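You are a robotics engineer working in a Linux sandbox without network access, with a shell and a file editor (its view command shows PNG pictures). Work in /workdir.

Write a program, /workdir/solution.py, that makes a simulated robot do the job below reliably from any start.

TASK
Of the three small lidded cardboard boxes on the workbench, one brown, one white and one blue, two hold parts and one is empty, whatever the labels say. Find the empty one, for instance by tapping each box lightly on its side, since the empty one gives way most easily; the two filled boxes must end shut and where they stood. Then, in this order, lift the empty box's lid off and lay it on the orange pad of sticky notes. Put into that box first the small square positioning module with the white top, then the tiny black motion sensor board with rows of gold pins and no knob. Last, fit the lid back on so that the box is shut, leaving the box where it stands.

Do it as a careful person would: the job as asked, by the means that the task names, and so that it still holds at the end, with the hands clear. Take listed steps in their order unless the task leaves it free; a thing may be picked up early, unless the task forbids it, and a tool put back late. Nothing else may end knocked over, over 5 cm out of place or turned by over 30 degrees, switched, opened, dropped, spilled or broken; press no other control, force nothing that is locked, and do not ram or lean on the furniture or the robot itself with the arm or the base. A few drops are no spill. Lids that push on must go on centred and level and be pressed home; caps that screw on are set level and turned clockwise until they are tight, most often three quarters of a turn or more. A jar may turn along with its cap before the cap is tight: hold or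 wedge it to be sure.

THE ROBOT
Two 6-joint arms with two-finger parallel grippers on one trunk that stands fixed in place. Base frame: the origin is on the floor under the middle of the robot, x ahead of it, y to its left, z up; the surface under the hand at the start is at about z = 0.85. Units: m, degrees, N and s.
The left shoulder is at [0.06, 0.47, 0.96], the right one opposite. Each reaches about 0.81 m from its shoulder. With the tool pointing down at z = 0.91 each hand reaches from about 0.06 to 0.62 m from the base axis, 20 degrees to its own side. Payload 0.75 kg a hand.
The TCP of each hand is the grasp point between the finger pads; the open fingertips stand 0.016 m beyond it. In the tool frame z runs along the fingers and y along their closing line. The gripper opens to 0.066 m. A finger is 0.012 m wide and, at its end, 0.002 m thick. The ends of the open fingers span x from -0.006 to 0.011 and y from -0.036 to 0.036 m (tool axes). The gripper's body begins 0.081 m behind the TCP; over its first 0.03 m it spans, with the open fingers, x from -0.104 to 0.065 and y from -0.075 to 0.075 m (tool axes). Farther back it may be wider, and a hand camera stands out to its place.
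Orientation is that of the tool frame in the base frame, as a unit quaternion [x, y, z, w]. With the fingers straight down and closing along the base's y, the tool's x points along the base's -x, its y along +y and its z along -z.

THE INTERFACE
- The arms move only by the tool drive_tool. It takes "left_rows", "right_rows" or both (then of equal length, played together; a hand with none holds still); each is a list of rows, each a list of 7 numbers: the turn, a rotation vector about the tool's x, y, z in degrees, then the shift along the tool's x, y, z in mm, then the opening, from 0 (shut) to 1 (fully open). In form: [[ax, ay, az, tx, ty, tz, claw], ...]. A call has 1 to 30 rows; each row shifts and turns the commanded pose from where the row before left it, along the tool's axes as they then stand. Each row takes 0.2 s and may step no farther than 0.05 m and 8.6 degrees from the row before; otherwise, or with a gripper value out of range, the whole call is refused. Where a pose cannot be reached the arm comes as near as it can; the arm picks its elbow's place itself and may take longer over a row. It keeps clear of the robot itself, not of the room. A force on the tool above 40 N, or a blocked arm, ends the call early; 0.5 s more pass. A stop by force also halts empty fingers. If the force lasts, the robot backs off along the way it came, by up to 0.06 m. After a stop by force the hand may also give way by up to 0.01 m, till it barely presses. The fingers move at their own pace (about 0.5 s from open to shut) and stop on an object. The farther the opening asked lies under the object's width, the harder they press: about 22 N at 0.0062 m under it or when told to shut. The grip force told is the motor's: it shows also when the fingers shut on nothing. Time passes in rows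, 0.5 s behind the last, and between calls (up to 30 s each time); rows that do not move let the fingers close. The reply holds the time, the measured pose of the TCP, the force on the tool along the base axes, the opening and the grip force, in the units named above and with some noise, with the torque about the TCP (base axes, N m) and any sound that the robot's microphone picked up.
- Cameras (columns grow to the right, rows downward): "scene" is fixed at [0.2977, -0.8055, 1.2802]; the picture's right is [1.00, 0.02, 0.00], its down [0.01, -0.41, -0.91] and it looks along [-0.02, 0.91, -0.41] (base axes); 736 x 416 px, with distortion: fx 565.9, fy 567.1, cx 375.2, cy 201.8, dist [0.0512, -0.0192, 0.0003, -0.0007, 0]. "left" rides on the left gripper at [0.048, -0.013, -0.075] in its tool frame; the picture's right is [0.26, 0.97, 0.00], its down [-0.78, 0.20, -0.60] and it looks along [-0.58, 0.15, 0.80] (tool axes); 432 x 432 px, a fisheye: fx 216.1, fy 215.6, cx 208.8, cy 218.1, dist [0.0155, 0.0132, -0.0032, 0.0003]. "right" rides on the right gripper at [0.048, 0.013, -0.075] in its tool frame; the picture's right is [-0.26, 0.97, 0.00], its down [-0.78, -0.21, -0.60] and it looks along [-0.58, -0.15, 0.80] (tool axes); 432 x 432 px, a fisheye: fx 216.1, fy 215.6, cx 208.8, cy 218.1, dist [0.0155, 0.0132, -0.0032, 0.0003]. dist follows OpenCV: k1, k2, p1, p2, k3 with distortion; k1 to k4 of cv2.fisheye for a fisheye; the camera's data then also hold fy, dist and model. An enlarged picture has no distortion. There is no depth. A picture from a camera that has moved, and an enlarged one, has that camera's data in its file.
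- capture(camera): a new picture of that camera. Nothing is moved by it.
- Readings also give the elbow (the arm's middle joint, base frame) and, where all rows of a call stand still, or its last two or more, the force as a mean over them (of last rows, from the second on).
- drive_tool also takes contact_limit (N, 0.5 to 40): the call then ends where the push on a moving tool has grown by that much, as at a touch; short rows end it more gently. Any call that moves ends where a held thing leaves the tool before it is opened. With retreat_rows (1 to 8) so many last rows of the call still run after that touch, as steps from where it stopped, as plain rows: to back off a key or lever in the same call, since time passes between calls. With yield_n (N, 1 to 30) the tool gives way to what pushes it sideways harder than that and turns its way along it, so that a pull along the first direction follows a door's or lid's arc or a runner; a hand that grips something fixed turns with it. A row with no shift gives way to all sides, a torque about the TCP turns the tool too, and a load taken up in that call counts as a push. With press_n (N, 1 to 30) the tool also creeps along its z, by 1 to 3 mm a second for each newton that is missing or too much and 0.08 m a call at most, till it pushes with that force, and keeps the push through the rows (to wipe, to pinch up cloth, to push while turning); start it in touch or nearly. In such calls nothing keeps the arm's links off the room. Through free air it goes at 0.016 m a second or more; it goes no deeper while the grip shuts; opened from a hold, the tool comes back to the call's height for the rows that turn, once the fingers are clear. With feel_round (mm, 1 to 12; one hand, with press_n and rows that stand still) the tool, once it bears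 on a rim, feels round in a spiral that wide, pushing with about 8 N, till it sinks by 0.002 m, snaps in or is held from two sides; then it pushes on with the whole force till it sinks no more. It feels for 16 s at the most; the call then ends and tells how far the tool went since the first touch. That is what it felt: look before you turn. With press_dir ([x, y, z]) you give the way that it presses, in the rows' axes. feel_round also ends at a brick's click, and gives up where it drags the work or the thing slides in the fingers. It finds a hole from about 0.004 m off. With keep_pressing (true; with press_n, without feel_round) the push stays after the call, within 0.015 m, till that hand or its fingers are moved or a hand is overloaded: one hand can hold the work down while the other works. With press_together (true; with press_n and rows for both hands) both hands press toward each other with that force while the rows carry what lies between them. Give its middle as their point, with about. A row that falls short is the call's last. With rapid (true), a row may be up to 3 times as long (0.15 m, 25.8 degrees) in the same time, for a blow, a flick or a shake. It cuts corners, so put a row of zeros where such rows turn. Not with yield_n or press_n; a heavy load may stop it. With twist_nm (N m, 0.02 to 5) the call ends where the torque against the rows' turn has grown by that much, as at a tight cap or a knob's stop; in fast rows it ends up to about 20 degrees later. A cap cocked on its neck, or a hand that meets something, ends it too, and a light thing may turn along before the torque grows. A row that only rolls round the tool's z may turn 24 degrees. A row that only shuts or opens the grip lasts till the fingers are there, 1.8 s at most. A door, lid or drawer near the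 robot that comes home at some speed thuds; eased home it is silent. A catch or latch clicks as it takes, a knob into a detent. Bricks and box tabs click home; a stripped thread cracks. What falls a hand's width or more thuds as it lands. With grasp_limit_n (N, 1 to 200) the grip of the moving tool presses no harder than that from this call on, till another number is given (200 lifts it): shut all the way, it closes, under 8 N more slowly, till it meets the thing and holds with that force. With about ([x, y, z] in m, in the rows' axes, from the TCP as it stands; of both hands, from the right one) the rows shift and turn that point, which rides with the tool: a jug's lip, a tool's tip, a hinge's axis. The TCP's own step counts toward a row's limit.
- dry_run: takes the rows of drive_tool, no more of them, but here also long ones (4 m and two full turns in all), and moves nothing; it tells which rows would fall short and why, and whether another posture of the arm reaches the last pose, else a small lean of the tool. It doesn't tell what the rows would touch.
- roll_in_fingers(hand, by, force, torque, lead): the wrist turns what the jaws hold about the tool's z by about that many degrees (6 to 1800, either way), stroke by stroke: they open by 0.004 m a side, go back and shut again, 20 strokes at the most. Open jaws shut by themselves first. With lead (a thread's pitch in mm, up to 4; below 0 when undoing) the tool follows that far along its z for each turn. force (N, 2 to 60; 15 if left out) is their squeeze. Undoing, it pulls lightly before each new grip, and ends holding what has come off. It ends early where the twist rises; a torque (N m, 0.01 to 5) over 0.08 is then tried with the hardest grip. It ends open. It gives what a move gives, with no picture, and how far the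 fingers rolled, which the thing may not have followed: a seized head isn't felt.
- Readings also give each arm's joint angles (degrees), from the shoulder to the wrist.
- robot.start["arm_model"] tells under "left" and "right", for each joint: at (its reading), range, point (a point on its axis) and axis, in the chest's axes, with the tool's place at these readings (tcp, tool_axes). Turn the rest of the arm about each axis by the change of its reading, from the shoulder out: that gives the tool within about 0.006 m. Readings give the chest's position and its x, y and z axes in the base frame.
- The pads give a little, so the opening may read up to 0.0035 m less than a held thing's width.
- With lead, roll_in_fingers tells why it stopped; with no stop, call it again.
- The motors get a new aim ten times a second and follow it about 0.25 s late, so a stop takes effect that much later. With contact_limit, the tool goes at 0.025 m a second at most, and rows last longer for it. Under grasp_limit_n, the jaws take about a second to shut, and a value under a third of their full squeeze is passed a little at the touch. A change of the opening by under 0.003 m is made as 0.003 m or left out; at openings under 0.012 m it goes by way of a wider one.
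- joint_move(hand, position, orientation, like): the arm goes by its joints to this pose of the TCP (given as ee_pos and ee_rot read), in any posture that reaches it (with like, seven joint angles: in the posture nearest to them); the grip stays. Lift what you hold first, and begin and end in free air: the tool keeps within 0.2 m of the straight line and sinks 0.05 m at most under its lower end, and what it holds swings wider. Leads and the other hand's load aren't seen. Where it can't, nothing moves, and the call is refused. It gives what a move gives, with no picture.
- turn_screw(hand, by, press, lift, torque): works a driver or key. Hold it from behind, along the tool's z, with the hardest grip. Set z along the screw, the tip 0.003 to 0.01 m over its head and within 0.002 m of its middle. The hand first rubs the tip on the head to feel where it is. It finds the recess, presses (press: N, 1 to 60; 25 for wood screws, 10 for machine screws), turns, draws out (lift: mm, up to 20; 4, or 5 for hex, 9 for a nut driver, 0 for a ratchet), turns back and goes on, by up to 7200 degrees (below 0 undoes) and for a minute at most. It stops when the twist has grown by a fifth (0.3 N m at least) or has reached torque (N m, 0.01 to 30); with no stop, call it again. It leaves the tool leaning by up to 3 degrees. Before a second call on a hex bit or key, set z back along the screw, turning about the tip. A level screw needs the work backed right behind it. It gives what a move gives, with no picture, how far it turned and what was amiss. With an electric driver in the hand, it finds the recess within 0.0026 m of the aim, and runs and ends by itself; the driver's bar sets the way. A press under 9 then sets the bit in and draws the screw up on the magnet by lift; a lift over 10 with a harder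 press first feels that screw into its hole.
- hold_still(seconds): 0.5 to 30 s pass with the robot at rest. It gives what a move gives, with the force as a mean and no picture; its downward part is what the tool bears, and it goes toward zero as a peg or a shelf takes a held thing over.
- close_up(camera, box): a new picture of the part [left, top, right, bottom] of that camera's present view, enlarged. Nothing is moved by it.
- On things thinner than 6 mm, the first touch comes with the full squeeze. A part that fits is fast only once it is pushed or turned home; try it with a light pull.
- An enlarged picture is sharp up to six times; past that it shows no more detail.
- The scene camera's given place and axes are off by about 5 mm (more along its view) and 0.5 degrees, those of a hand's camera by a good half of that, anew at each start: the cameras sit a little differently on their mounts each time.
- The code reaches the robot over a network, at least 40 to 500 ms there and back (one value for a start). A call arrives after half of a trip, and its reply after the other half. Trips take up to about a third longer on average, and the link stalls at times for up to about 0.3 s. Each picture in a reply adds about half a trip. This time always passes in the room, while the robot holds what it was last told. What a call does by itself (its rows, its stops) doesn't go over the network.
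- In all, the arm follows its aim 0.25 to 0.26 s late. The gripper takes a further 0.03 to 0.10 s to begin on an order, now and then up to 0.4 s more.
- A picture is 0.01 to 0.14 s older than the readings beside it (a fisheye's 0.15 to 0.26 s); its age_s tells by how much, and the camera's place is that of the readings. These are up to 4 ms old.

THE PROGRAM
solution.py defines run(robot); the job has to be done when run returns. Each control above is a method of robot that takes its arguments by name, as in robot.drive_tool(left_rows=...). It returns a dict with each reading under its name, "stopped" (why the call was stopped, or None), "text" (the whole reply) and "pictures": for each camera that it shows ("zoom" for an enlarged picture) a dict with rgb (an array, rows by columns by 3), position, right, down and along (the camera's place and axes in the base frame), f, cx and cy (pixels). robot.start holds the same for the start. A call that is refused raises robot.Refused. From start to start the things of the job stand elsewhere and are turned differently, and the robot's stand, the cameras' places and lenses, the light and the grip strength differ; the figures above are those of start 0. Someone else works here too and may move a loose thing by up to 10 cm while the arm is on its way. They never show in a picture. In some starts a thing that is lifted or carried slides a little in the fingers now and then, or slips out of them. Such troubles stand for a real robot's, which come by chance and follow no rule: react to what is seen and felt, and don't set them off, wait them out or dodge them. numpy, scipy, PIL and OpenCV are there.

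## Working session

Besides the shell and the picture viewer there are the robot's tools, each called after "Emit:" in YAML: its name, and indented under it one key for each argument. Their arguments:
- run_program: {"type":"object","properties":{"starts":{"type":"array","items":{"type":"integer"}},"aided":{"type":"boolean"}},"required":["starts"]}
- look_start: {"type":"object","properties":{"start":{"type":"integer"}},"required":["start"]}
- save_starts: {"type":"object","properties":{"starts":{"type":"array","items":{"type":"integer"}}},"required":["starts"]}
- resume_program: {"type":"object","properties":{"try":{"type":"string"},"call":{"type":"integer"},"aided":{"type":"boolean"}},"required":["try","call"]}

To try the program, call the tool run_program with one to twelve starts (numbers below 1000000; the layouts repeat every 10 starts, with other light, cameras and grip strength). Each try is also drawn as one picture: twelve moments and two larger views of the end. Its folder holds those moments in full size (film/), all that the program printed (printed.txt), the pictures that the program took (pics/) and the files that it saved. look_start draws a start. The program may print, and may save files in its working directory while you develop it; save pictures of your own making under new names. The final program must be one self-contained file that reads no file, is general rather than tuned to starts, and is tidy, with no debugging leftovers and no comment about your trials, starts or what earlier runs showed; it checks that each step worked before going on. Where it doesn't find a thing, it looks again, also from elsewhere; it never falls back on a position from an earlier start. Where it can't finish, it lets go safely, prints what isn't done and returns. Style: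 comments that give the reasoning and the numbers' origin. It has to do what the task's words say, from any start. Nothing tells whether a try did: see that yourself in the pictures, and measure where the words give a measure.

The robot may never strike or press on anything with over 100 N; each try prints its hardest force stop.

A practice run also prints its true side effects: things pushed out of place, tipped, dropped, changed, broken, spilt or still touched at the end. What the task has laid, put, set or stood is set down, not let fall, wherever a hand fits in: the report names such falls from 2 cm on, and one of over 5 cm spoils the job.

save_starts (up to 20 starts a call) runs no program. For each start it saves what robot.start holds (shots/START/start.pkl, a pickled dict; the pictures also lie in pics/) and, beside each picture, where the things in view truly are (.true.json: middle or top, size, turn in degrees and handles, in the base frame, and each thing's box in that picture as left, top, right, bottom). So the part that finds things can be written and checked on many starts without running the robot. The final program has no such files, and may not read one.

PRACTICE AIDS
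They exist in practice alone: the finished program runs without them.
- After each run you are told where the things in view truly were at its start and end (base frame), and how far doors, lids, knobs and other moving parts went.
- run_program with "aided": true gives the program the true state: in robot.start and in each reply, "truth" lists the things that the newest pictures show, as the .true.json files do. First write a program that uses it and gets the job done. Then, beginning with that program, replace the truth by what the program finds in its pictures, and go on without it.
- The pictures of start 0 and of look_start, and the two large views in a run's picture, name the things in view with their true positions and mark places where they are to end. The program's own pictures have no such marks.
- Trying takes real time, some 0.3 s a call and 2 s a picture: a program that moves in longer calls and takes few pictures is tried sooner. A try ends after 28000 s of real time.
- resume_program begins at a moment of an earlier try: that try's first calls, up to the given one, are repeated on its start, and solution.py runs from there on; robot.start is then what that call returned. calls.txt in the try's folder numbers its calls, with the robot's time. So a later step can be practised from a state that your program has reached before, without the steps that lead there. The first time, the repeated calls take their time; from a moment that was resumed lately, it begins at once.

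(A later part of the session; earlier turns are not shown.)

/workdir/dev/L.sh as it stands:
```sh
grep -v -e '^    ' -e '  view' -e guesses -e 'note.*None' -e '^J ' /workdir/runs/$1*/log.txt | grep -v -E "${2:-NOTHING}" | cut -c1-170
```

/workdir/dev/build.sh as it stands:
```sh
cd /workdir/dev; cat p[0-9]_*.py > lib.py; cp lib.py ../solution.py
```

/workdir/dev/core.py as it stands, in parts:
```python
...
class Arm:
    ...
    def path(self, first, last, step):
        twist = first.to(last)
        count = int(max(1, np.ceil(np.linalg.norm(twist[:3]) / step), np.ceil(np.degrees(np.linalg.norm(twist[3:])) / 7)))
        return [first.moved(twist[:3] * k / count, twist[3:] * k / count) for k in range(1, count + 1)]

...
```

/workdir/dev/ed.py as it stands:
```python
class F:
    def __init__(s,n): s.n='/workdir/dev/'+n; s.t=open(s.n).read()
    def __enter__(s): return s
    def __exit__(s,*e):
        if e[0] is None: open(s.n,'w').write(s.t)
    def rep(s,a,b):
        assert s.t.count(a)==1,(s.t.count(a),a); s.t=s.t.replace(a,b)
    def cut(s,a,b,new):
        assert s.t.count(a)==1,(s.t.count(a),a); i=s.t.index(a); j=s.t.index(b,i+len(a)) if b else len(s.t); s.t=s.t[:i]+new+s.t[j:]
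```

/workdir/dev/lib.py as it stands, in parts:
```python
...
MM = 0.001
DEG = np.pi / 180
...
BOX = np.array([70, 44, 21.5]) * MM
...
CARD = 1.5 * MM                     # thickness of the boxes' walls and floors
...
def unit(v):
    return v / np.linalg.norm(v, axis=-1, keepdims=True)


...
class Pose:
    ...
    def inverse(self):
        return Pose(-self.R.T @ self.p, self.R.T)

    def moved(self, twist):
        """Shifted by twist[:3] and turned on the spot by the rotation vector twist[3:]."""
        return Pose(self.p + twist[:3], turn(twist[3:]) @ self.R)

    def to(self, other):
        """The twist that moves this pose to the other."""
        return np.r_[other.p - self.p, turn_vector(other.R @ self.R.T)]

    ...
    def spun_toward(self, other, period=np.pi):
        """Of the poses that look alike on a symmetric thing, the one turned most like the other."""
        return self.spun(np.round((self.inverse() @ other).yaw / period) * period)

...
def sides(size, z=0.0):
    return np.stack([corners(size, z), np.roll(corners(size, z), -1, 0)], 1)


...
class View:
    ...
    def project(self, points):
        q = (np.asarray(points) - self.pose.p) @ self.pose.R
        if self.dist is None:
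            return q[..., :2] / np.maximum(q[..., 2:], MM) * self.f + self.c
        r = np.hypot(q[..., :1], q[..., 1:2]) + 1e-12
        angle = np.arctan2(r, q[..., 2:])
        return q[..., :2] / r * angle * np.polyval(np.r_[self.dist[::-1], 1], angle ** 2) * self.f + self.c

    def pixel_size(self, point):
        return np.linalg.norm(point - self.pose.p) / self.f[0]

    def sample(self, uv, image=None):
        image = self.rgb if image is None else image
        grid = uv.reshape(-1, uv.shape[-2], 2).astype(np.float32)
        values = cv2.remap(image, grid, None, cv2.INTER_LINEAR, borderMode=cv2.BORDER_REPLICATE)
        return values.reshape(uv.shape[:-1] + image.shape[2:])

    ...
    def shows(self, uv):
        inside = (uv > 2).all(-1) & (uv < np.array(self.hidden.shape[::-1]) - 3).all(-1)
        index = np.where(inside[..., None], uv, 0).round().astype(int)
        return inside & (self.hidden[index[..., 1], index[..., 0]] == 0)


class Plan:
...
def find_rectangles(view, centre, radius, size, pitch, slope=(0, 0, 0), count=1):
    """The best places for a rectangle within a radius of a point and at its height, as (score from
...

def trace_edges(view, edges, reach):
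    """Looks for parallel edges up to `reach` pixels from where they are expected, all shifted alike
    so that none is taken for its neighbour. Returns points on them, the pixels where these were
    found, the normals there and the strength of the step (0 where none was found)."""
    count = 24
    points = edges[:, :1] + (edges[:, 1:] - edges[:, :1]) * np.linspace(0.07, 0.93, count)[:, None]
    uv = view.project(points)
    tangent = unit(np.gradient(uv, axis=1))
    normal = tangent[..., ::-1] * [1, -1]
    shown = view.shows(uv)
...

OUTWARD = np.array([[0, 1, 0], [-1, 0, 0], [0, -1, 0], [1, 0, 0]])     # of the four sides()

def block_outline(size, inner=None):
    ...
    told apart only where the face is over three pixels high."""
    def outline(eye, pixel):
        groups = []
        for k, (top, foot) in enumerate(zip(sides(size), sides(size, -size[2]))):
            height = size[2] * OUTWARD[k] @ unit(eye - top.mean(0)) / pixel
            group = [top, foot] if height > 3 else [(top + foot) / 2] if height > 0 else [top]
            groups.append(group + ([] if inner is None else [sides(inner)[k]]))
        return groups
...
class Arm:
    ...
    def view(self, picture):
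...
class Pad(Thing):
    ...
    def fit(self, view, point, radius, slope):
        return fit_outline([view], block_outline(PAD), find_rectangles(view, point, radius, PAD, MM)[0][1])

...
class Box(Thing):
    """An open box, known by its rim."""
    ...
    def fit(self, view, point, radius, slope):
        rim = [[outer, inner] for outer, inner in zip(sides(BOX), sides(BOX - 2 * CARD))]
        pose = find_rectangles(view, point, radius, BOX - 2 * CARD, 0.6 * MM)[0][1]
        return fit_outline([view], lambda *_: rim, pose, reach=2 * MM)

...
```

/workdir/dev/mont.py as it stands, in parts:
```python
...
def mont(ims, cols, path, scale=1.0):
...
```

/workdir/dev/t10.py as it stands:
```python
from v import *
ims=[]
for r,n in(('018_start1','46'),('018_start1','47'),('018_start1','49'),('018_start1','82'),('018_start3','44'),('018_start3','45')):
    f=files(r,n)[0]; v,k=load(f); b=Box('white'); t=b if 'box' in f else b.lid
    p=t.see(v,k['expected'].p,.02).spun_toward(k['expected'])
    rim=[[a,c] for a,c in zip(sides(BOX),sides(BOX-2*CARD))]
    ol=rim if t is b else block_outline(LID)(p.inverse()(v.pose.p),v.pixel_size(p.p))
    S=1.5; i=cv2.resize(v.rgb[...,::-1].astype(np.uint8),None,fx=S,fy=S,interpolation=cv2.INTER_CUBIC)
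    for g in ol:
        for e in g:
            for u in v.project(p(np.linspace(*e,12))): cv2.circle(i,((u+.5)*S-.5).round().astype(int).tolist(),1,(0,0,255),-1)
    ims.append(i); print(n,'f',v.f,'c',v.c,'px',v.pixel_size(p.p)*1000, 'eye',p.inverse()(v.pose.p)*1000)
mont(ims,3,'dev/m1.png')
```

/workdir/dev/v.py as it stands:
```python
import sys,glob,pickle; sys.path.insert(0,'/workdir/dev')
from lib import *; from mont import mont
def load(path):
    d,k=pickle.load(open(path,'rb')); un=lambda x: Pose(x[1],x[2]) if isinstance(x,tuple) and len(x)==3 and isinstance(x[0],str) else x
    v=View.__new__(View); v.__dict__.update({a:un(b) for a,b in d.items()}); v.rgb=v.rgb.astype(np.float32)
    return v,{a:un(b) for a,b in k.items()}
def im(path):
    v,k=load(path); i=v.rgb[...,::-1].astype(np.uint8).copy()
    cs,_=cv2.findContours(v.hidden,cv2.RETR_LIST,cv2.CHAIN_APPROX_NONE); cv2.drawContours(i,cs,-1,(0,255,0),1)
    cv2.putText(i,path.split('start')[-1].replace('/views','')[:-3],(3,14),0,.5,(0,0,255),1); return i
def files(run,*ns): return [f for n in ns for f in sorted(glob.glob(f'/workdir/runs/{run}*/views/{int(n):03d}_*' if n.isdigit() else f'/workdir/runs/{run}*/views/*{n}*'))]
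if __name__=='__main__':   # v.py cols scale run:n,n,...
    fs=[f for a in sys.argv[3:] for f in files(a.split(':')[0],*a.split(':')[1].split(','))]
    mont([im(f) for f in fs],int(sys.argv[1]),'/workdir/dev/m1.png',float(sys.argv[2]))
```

View /workdir/start0/pics/000_scene.png

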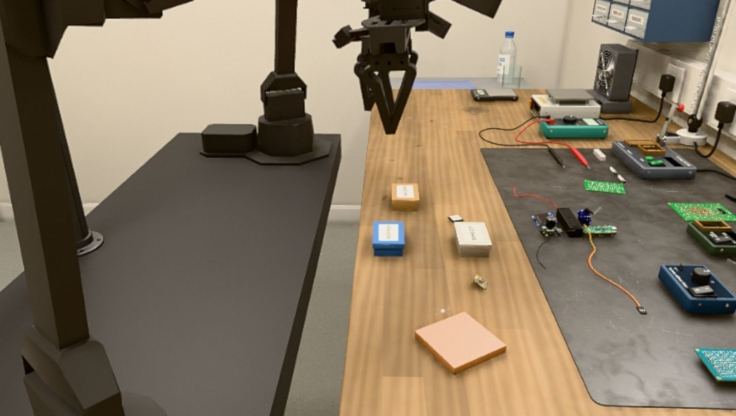

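```bash
cd /workdir; python3 dev/t10.py; sh dev/L.sh 018_start1 'settle' | head -150
```

```text
46 f [293.4 293.4] c [ 70.4 474.3] px 0.4404845136569799 eye [-25.7  46.8 117.7]
47 f [503.6 503.6] c [210.9 334.8] px 0.2364601085932657 eye [ 22.   -7.  116.8]
49 f [320.3 320.3] c [ 77.8 479.9] px 0.40887629803248393 eye [-29.8  38.  121.7]
82 f [190.8 190.8] c [409. 409.] px 0.68007567530201 eye [ -0.7  40.9 123.1]
44 f [291.8 291.8] c [ 51. 470.] px 0.45101165809206306 eye [-26.7  52.  117.9]
45 f [504. 504.] c [180.8 338.9] px 0.2391979271458475 eye [ 25.9   2.6 117.7]
STEP survey 0.00
calibrated left True [-0.4 -3.   1.2]
  note white lid <[379.3  40.5 873.5] yaw 90.0 tilt [1.9 0.8]> left level [ 2.  -0.6] rise -0.15
  note white lid <[381.3  40.8 874.7] yaw 90.5 tilt [-1.3 -1.4]> left level [ 0.1 -1.1] rise -0.67
  note white lid <[380.1  38.3 872.7] yaw 90.3 tilt [0.  0.3]> left level [ 0.3 -0.9] rise -0.39
roll left 0.09
calibrated right True [-3.   1.7  5. ]
  note white lid <[378.   43.9 878.5] yaw 86.8 tilt [ 2.3 -2.9]> right level [-3.6  0.8] rise 0.18
  note white lid <[377.2  38.7 878.1] yaw 86.4 tilt [1.2 1.3]> right level [-3.9 -1. ] rise -4.00
  note white lid <[377.8  36.4 871.4] yaw 85.6 tilt [-0.5 -0.4]> right level [-3.7 -0.5] rise -2.35
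roll right -5.62
  note brown lid <[281.1 197.8 872.7] yaw 90.2 tilt [-0.4  0.7]> left level [ 0.4 -0.1] rise -2.14
  note motion sensor board <[ 377.5 -119.5  859.7] yaw 129.3 tilt [0. 0.]> left level [ 0.4 -0.1] rise -2.14
  note pad of sticky notes <[ 289.8 -117.1  858.8] yaw 56.9 tilt [ 0.9 -1.3]> right level [-2.6 -0.1] rise -0.76
  note positioning module <[433.3 132.6 850.4] yaw 40.8 tilt [0. 0.]> left level [ 0.4 -0.1] rise -2.14
  note blue lid <[249.6  39.9 871.5] yaw 90.2 tilt [ 0.1 -0.1]> left level [ 0.5 -0.3] rise -0.20
STEP open_if_empty white box 108.50
plan white lid 34.31 right <[379.   38.1 867.7] yaw 90.6 tilt [-0.2 17.2]>
  note white lid <[378.9  38.2 877.9] yaw 90.4 tilt [-1.4 -0.1]> right level [-1.5  0.7] rise -4.08
  note white lid <[378.9  37.2 872.9] yaw 91.1 tilt [ 0.8 -1.2]> right level [-2.7  1.3] rise -3.94
roll right -3.90
gripped white lid 48.10 <[ 1.2  0.  -4.8] yaw 0.0 tilt [17.1  0.1]>
regard white lid <[ 0.3 -0.  -0. ] yaw -0.1 tilt [0.1 0.1]>
  note white box <[377.6  35.4 873.8] yaw 88.5 tilt [-2.1  2.1]> right level [-0.3  0.3] rise -5.84
regard white lid <[-0.  0.  0.] yaw -0.0 tilt [-0.  -0.1]>
  contents white box 0.88 0.063 5.00
  note pad of sticky notes <[ 293.6 -114.3  859.4] yaw 53.0 tilt [ 1.7 -2. ]> right level [-3.   0.7] rise -2.13
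regard white lid <[ 0.2  0.  -4.9] yaw 0.0 tilt [ 2.5 -0. ]>
  note white lid <[ 296.1 -115.   870.7] yaw 143.3 tilt [-0.3 -0.2]> right level [-3.   0.7] rise -2.13
check white lid <[ 0.  -1.5  2.7] yaw 0.3 tilt [0.1 0.3]>
  note white lid <[ 296.1 -115.   870.7] yaw 143.3 tilt [-0.3 -0.2]> right level [-2.8  1. ] rise -4.88
STEP put_in positioning module white box 159.60
plan positioning module 4.68 left <[433.3 132.6 845.9] yaw 40.8 tilt [-0. -0.]>
  note positioning module <[431.8 132.9 858. ] yaw 41.4 tilt [0. 0.]> left level [ 0.5 -0.3] rise -0.20
  note positioning module <[431.8 133.4 857.6] yaw 41.6 tilt [0. 0.]> left level [ 0.5 -0.3] rise -0.20
gripped positioning module 18.40 <[-0.6  0.  -4.4] yaw 0.2 tilt [0.1 0.1]>
regard positioning module None
  note white box <[378.3  40.3 870.4] yaw 90.5 tilt [ 0.3 -0.2]> left level [ 0.6 -0.7] rise 0.70
regard positioning module None
in box <[ -9.6  -0.  -12.5] yaw -90.0 tilt [0. 0.]> <[ -9.6  -0.6 -16.9] yaw -89.8 tilt [-0.1 -0.1]>
  miss [ 0.1  1.  -0.8]
  note white box <[379.2  39.3 871.3] yaw 90.4 tilt [-0.4  0.1]> left level [ 0.4 -0.4] rise 0.79
  contents white box 0.97 0.188 -9.44
STEP put_in motion sensor board white box 211.40
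plan motion sensor board 36.22 right <[ 377.2 -119.2  852.5] yaw 129.3 tilt [-12.4  15.2]>
  note motion sensor board <[ 378.8 -122.6  862.6] yaw 128.5 tilt [0. 0.]> right level [-2.8  1. ] rise -4.88
  note motion sensor board <[ 379.1 -122.7  862.6] yaw 128.2 tilt [0. 0.]> right level [-2.8  1. ] rise -4.88
gripped motion sensor board 17.30 <[ 0.7  0.  -6.6] yaw 0.3 tilt [19.6 -0. ]>
regard motion sensor board <[-0.1  0.2 -1. ] yaw 0.1 tilt [-0.6  0.2]>
  note white box <[379.9  36.3 869.9] yaw 89.2 tilt [0.  0.4]> right level [-2.6  0.7] rise -3.68
regard motion sensor board <[ 0.  -0.   0.1] yaw 0.3 tilt [-0.1  0.1]>
in box <[16.2  0.2 -4. ] yaw -0.0 tilt [0. 0.]> <[17.9  0.1 -9.5] yaw 0.3 tilt [19.6  0.1]>
  miss [-0.2 -0.5  0.7]
  note white box <[378.9  39.5 871.5] yaw 90.3 tilt [-0.   0.1]> left level [ 0.4 -0.3] rise 0.73
  contents white box 0.97 0.374 15.86
STEP shut white box 261.40
plan white lid 61.84 right <[ 295.9 -115.1  862.5] yaw 143.3 tilt [-11.9   8.9]>
  note white lid <[ 296.8 -115.5  868.7] yaw 143.1 tilt [-0.4 -0.3]> right level [-2.5  1.2] rise -3.96
  note white lid <[ 294.4 -115.4  868.5] yaw 143.4 tilt [-0.2  0.5]> right level [-2.   0.9] rise -4.55
roll right -5.69
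gripped white lid 48.10 <[ 2.1  0.  -5.2] yaw -0.2 tilt [14.7  0.3]>
regard white lid <[-1.1  0.1 -0.9] yaw -0.3 tilt [-0.6  0.2]>
  note white box <[377.9  37.1 868.8] yaw 90.8 tilt [0.2 0.7]> right level [-1.8  0.7] rise -2.54
TROUBLE the white box is not where it was
STEP shut white box 286.90
plan white lid 23.49 right <[390.5 -68.4 855.5] yaw 90.3 tilt [ 0.2 12.9]>
  note white lid <[389.2 -68.1 858.4] yaw 90.5 tilt [ 0.8 -0.9]> right level [-1.8  0.7] rise -2.54
  note white lid <[389.7 -68.5 859.4] yaw 90.6 tilt [ 0.5 -0.9]> right level [-1.8  0.7] rise -2.54
gripped white lid 47.80 <[ 2.   0.  -5.9] yaw -0.2 tilt [12.4 -0.2]>
regard white lid <[ 0.3  0.1 -0.7] yaw -0.2 tilt [0.7 0.4]>
  note white box <[377.3  38.  869.1] yaw 90.1 tilt [-2.1  1.6]> right level [0.8 0.3] rise 0.48
regard white lid <[-0.  -0.   0.1] yaw -0.0 tilt [-0.2  0.2]>
  miss [ 0.4  0.9 -0.3]
  miss [-1.3 -1.6 -7.3]
  miss [-0.3  0.4 -3. ]
  miss [-1.2 -1.2 -6. ]
  note white lid <[375.4  40.8 877. ] yaw 90.0 tilt [ 2.7 -2.5]> right level [0.8 0.3] rise 0.48
check white lid <[1.7 0.3 4. ] yaw -0.2 tilt [-2.5 -2.7]>
TROUBLE the white lid does not sit right on the white box
STEP shut white box 349.10
plan white lid 15.56 left <[375.1  41.1 870.7] yaw -89.9 tilt [-2.7 -0. ]>
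  note white lid <[379.1  44.4 873.5] yaw 89.0 tilt [ 1.2 -0.4]> left level [ 0.4 -0.3] rise 0.73
  note white lid <[379.4  44.2 874.4] yaw 89.0 tilt [ 0.3 -0. ]> left level [ 0.4 -0.3] rise 0.73
gripped white lid 48.10 <[-0.3  0.  -6.7] yaw 179.8 tilt [2.4 0. ]>
regard white lid <[-0.9 -0.1 -0.4] yaw 0.0 tilt [-0.2  0. ]>
  note white box <[380.5  45.5 868.4] yaw 89.6 tilt [-3.  -1.5]> left level [-2.9  0.1] rise 5.88
regard white lid <[ 0.1 -0.  -0. ] yaw 0.1 tilt [ 0.1 -0.1]>
  miss [ 1.6  0.3 -1.1]
  miss [ 1.8  1.8 -5.5]
  miss [ 0.1  0.4 -6. ]
  miss [-0.3  0.9 -7.3]
  note white lid <[380.5  44.9 884.5] yaw 88.2 tilt [-7.7  8.3]> left level [-2.9  0.1] rise 5.88
check white lid <[ 0.7 -2.4 11.5] yaw -1.4 tilt [8.2 7.7]>
TROUBLE the white lid does not sit right on the white box
STEP shut white box 407.60
plan white lid 22.44 left <[381.3  44.1 878.7] yaw -90.8 tilt [ 7.8 -0.8]>
  note white lid <[380.9  46.1 881.5] yaw 88.5 tilt [-7.8  7.1]> left level [-2.9  0.1] rise 5.88
  note white lid <[380.2  44.9 884.1] yaw 88.2 tilt [-7.9  8.1]> left level [-2.9  0.1] rise 5.88
gripped white lid 47.80 <[-0.5  0.  -7.2] yaw -180.0 tilt [-7.7 -0.2]>
regard white lid <[ 1.5 -0.3 -0.4] yaw -0.2 tilt [-0.3  0.5]>
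  note white box <[391.   35.4 873.8] yaw 89.9 tilt [3.1 1. ]> left level [ 0.2 -0.8] rise 0.51
regard white lid <[ 0.1  0.3 -0.3] yaw -0.2 tilt [-0.3  0.5]>
TROUBLE the white box is too far to get to in one go
STEP park 443.30
```

View /workdir/dev/m1.png

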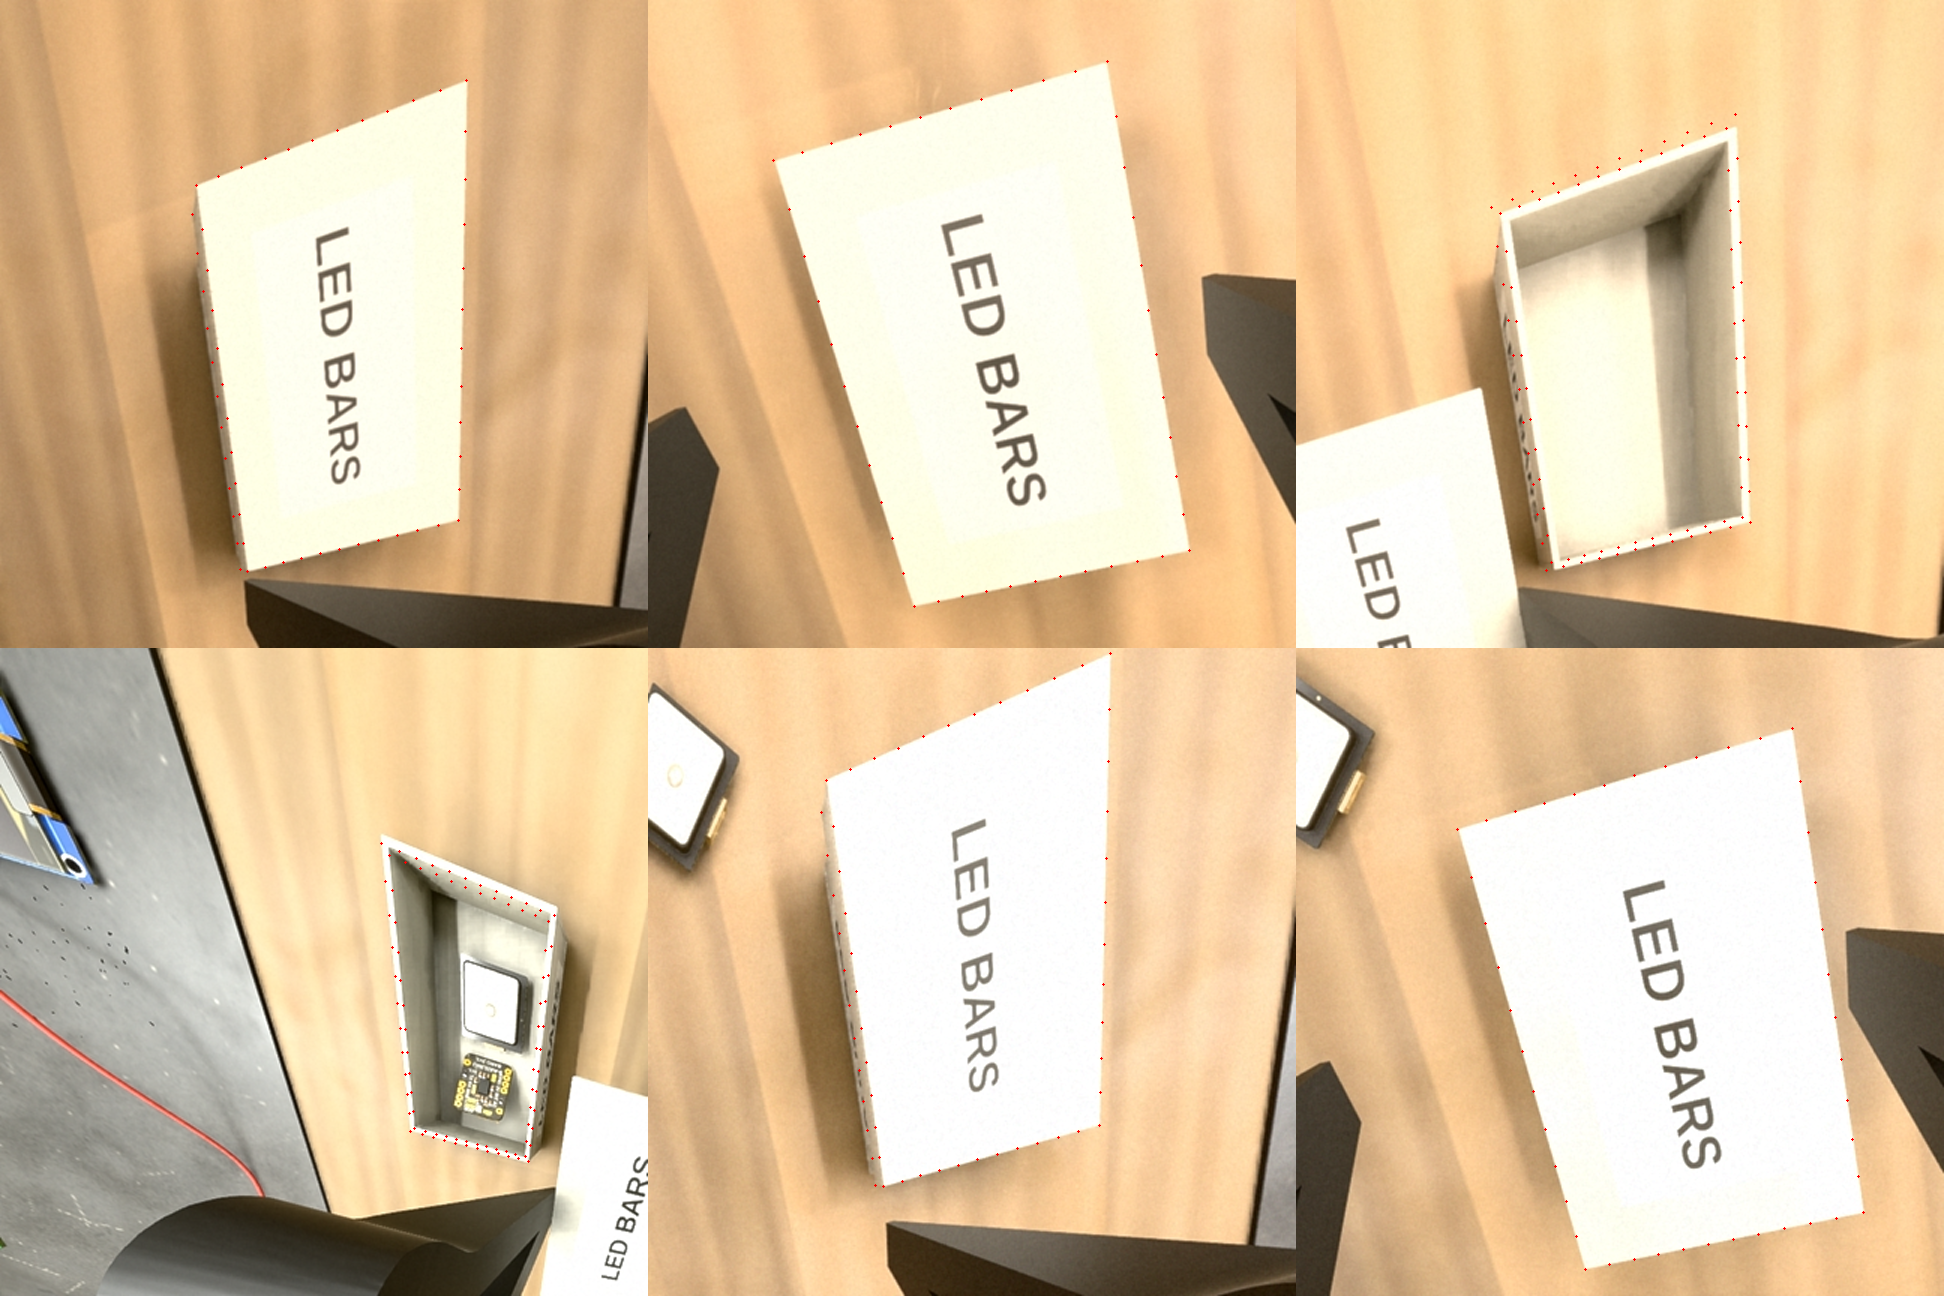

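```bash
cd /workdir/dev; cp lib.py lib_old.py; cat > /tmp/e1.py <<'EOF'
import sys; sys.path.insert(0,'/workdir/dev')
from ed import F
with F('p2_vision.py') as f:
    f.rep('''        return np.linalg.norm(point - self.pose.p) / self.f[0]
''','''        """What a pixel covers across the line of sight. A flat picture is stretched toward its edges."""
        sight = point - self.pose.p
        stretch = max(0.2, unit(sight) @ self.pose.R[:, 2]) ** -1.5 if self.dist is None else 1
        return np.linalg.norm(sight) / self.f[0] / stretch
''')
    f.cut('def trace_edges(','OUTWARD =','''def trace_edges(view, edges, reach, pixel):
    """Looks for parallel edges within reach of where they are expected, all shifted alike so that
    none is taken for its neighbour. Returns points on them, for each the normal of the plane through
    the camera in which it was found, and the strength of the step there (0 where none was found)."""
    count, along = 24, edges[:, 1:] - edges[:, :1]
    points = edges[:, :1] + along * np.linspace(0.07, 0.93, count)[:, None]
    across = unit(np.cross(along, points - view.pose.p))
    shown = view.shows(view.project(points))

    # The colour's slope across the edges, in steps of half a pixel.
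    half = max(3, int(np.ceil(2 * reach / pixel)))
    steps = np.arange(-half - 8, half + 9) * pixel / 2
    line = points[:, :, None] + across[:, :, None] * steps[:, None]
    profile = sum(view.sample(view.project(line + k * pixel * unit(along)[:, None])) for k in (-1.2, 0, 1.2)) / 3
    slope = 2 * gaussian_filter1d(profile, 1.8, axis=2, order=1)
    slope *= (view.shows(view.project(line)) & shown[..., None])[..., None]

    # The straight line along which the colour steps most, with a slight liking for the nearer.
    ends = np.arange(-half, half + 1, 1 + half // 12)
    first, last = (grid.ravel() for grid in np.meshgrid(ends, ends))
    index = np.rint(np.linspace(first, last, count, axis=1)).astype(int) + half + 8
    step = slope[:, np.arange(count), index].sum(2) / np.maximum(shown.sum(1), 6)[:, None, None]
    best = (np.sqrt(np.linalg.norm(step, axis=2)).sum(0) * (1 - 0.08 * (first ** 2 + last ** 2) / half ** 2)).argmax()

    # At each point, the peak of that same step, from a parabola through three samples.
    nearby = slope[:, np.arange(count)[:, None], index[best][:, None] + np.arange(-4, 5)]
    response = np.einsum("epsc,ec->eps", nearby, unit(step[:, best] + 1e-6))
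    peak = response[..., 1:-1].argmax(2) + 1
    a, b, c = (np.take_along_axis(response, peak[..., None] + k, 2)[..., 0] for k in (-1, 0, 1))
    offset = steps[index[best]] + (peak - 4 + np.clip((a - c) / (2 * (a - 2 * b + c) - 1e-6), -1, 1)) * pixel / 2
    normal = unit(np.cross(along, points + across * offset[..., None] - view.pose.p))
    return points[shown], normal[shown], np.where((b > 1.5) & (b >= a) & (b >= c), b, 0)[shown]


def fit_outline(views, outline, pose, doubt=(10 * MM, 6 * DEG), reach=3 * MM):
    """Fits a body's edges to views from one place, starting from a pose that is right to about `reach`.

    outline(eye, last) gives the edges that show from a place, in groups of parallel ones; doubt tells
    how far the pose may be off in place and in angle. Returns the pose and the share of the edges
    that was found within a pixel of it."""
    start, doubt, eye = pose, np.repeat(doubt, 3), views[0].pose.p
    pixel = np.mean([view.pixel_size(pose.p) for view in views])
    for reach in (reach, reach, 0.4 * reach, 0, 0):
        groups = outline(pose.inverse()(eye), pixel, not reach)
        groups = groups if reach else [[edge] for group in groups for edge in group]
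        traced = [trace_edges(view, pose(np.array(group)), reach, pixel) for view in views for group in groups]
        points, normal, strength = (np.concatenate(part) for part in zip(*traced))
        if (strength > 0).sum() < 20:
            return pose, 0.0
        points, normal = pose.inverse()(points), normal / pixel
        for spread in (8, 4, 2, 1, 0.7, 0.5, 0.5):      # in pixels; points far beyond it hardly count
            error = ((pose(points) - eye) * normal).sum(1)
            slopes = np.c_[normal, np.cross(pose(points) - pose.p, normal)].T
            weighted = slopes * np.minimum(strength / 8, 1) / (1 + (error / spread) ** 2)
            pose = pose.moved(-np.linalg.solve(weighted @ slopes.T + np.diag(doubt ** -2),
                                               weighted @ error + start.to(pose) / doubt ** 2))
    return pose, float(((abs(error) < 1) & (strength > 0)).mean())


''')
    f.rep('def outline(eye, pixel):','def outline(eye, pixel, last):')
    f.rep('group = [top, foot] if height > 3 else','group = [top, foot][:2 - (last and FOOT)] if height > 3 else')
    f.rep('OUTWARD = ','FOOT = 1\nOUTWARD = ')
EOF
python3 /tmp/e1.py; sh build.sh
cat > t11.py <<'EOF'
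# refit all stored looks; print quality and deviation from expected
from v import *
import lib
def thing(f):
    n=f.split('/')[-1][4:-3].split('_',1)[1]
    if n.endswith('box'): return Box(n.split('_')[0])
    if n.endswith('lid'): return Box(n.split('_')[0]).lid
    if n.startswith('pad'): return Pad('pad',.86)
    return (Module if n.startswith('pos') else Sensor)(n)
if __name__=='__main__':
  for r in sys.argv[2:]:
    for f in sorted(glob.glob(f'/workdir/runs/{r}*/views/*_{sys.argv[1]}*')):
        v,k=load(f); t=thing(f); e=k['expected']; out=''
        for foot in (0,1):
            lib.FOOT=foot
            p,q=t.fit(v,e.p,.02,(0,0,0)); p=p.spun_toward(e,t.period); d=e.to(p)
            out+=f' | q{q:.2f} {d[:3]/MM} {d[3:]/DEG}'
            if isinstance(t,(Box,Part)): break
        print(f.split('start')[1].replace('/views','')[:22],f'{v.pixel_size(e.p)/MM:.2f}',e.inverse()(v.pose.p).round(3)*1000,out)
EOF
python3 t11.py 'look*box' 016 017 018
```

```text
0/047_look_white_box.p 0.28 [  3.  47. 122.]  | q1.00 [ 0.3  1.9 -1.3] [-0.7 -0.3 -0.5]
0/063_look_white_box.p 0.27 [ 16. -14. 121.]  | q1.00 [ 0.9 -0.5 -1.6] [-0.9  0.4 -1.6]
0/065_look_white_box.p 0.30 [-37.  25. 110.]  | q0.95 [ 0.1 -1.2 -0.5] [ 0.3 -0.2  2.5]
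0/069_look_white_box.p 0.28 [-51.  15. 102.]  | q0.56 [  0.2 -17.1   1.4] [ 0.6 -1.8  0.1]
0/105_look_white_box.p 0.30 [-34.  30.  87.]  | q1.00 [ 1.6 -1.4  1. ] [ 0.   0.2 -0.7]
0/190_look_white_box.p 0.30 [-36.  27.  99.]  | q1.00 [ 0.8 -0.1  1.1] [-0.1 -0.2  0.1]
0/275_look_white_box.p 0.30 [-36.  26. 102.]  | q0.97 [ 0.2 -0.1 -1.3] [-0.  -0.1  0.1]
0/360_look_white_box.p 0.30 [-37.  27. 101.]  | q0.99 [-0.1 -0.  -0.2] [ 0.   0.  -0.2]
2/045_look_white_box.p 0.28 [ 24.  50. 119.]  | q1.00 [-0.6  0.1 -1.3] [-0.3 -0.2  0.3]
2/053_look_white_box.p 0.26 [  8.  17. 120.]  | q0.99 [ 0.9 -0.5 -2. ] [-0.6 -0.3 -0.3]
2/055_look_white_box.p 0.31 [-10.  16. 118.]  | q1.00 [-0.5  1.3 -0. ] [ 0.1 -0.4 -0.1]
2/059_look_white_box.p 0.26 [-13. -16. 122.]  | q1.00 [-0.4 -0.3  0.3] [0.4 0.  0.2]
2/061_look_white_box.p 0.31 [-10.  17. 120.]  | q1.00 [0.3 0.2 0.3] [-0.4 -0.1 -0.2]
2/065_look_white_box.p 0.29 [ 21.  47. 120.]  | q1.00 [ 0.9 -1.9 -1.1] [ 0.1 -0.4 -0.3]
1/049_look_white_box.p 0.28 [-26.  45. 123.]  | q0.74 [-1.4 -1.   0.8] [-4.1 -4.1 -1.7]
1/057_look_white_box.p 0.26 [ 18. -14. 118.]  | q1.00 [ 2.2  3.5 -1.1] [0.2 0.3 2. ]
1/059_look_white_box.p 0.31 [ 10.  19. 111.]  | q1.00 [ 0.6 -0.9 -0.2] [-0.1 -0.4 -0.1]
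1/063_look_white_box.p 0.28 [-36. -13. 122.]  | q0.99 [ 1.  -3.  -1.5] [-0.5  0.  -1.2]
1/065_look_white_box.p 0.31 [  8.  21. 113.]  | q1.00 [-1.   2.9 -0. ] [-0.1  0.   1.2]
1/069_look_white_box.p 0.28 [-20.  46. 119.]  | q0.67 [-4.1 -1.6 -1.4] [-3.4 -3.7 -0.9]
1/076_look_white_box.p 0.28 [-22.  45. 119.]  | q0.97 [-1.3  0.4 -0.4] [-0.   0.2  0.1]
1/082_look_white_box.p 0.40 [  3.  42. 118.]  | q0.96 [ 3.8  5.6 -0.4] [ 0.6 -0.1 -1.1]
1/088_look_white_box.p 0.36 [-16.  43. 109.]  | q1.00 [12.9 -8.8  2.3] [-1.1  3.1  0.3]
3/047_look_white_box.p 0.27 [-24.  49. 122.]  | q0.40 [  6.2 -16.    3.9] [-3.9  8.9 -3.7]
4/019_look_white_box.p 0.42 [ -4.  44. 125.]  | q1.00 [ 0.9  0.6 -1.3] [ 0.4 -0.4  0.2]
4/027_look_white_box.p 0.26 [-16.  16. 125.]  | q1.00 [ 0.4 -0.4 -1.9] [ 0.4 -0.6 -0.3]
4/029_look_white_box.p 0.30 [  2.  17. 123.]  | q1.00 [-0.6 -0.1  0.5] [ 0.3 -0.4 -0.1]
4/033_look_white_box.p 0.27 [-16.  41. 106.]  | q1.00 [ 0.5  1.3 -1.4] [-0.1  0.5  0.5]
4/035_look_white_box.p 0.30 [  3.  15. 125.]  | q1.00 [-0.6 -1.   1.5] [ 0.  -0.4 -0.5]
4/039_look_white_box.p 0.41 [ -5.  43. 121.]  | q1.00 [ 1.6  0.9 -0.5] [ 0.2 -1.3  0.3]
5/054_look_white_box.p 0.37 [ -0.  47. 115.]  | q1.00 [-0.4  0.3 -1.6] [-0.3 -0.3 -0.6]
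5/066_look_white_box.p 0.27 [ 14.  20. 114.]  | q1.00 [ 1.6 -2.2 -2. ] [-0.6 -0.3  0.6]
5/068_look_white_box.p 0.30 [ -2.  14. 123.]  | q1.00 [0.7 0.7 1.2] [ 0.3 -0.5  0.5]
5/072_look_white_box.p 0.26 [ 12.  11. 118.]  | q1.00 [-0.9 -0.1 -0.4] [-0.   0.6 -0.3]
5/074_look_white_box.p 0.30 [ -1.  16. 121.]  | q1.00 [1.4 0.7 0.6] [-0.  -0.8  0.2]
5/078_look_white_box.p 0.36 [ -2.  46. 117.]  | q1.00 [-2.3  2.2  0.3] [ 0.5 -0.7  0. ]
```

```bash
cd /workdir/dev; cat > t12.py <<'EOF'
from v import *
import lib
ims=[]
for r,n in(('018_start1','49'),('018_start1','69'),('016_start0','69')):
    f=files(r,n)[0]; v,k=load(f); e=k['expected']
    rim=[[a,c] for a,c in zip(sides(BOX),sides(BOX-2*CARD))]
    sc,p0=find_rectangles(v,e.p,.02,BOX-2*CARD,.6*MM)[0]; p0=p0.spun_toward(e)
    p,q=fit_outline([v],lambda *_:rim,p0,reach=2*MM)
    pe,qe=fit_outline([v],lambda *_:rim,e,reach=2*MM)
    print(sc,e.to(p0)[:3]/MM,e.to(p0)[3:]/DEG,q,qe,e.to(pe)[:3]/MM,e.to(pe)[3:]/DEG)
    S=1.5; i=cv2.resize(v.rgb[...,::-1].astype(np.uint8),None,fx=S,fy=S,interpolation=cv2.INTER_CUBIC)
    for P,c in((p0,(255,0,0)),(p,(0,0,255))):
      for g in rim:
        for ed in g:
            for u in v.project(P(np.linspace(*ed,12))): cv2.circle(i,((u+.5)*S-.5).round().astype(int).tolist(),1,c,-1)
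    ims.append(i)
mont(ims,3,'m1.png')
EOF
python3 t12.py
```

```text
0.9152804919588485 [-1.2 -2.4  0. ] [0.  0.  0.5] 0.7395833333333334 0.9635416666666666 [ 0.3 -1.1 -1.1] [-1.  -0.6 -0.6]
0.9287608120618949 [-4.8 -3.   0. ] [ 0.   0.  -0.3] 0.671875 0.8489583333333334 [-2.5 -1.9 -2.7] [-0.4  0.6  0.4]
0.6463514630677181 [  0.  -16.2   0. ] [ 0.   0.  -1.6] 0.5555555555555556 0.9927007299270073 [-0.3  0.9  1.9] [ 0.5 -0.3  0.1]
```

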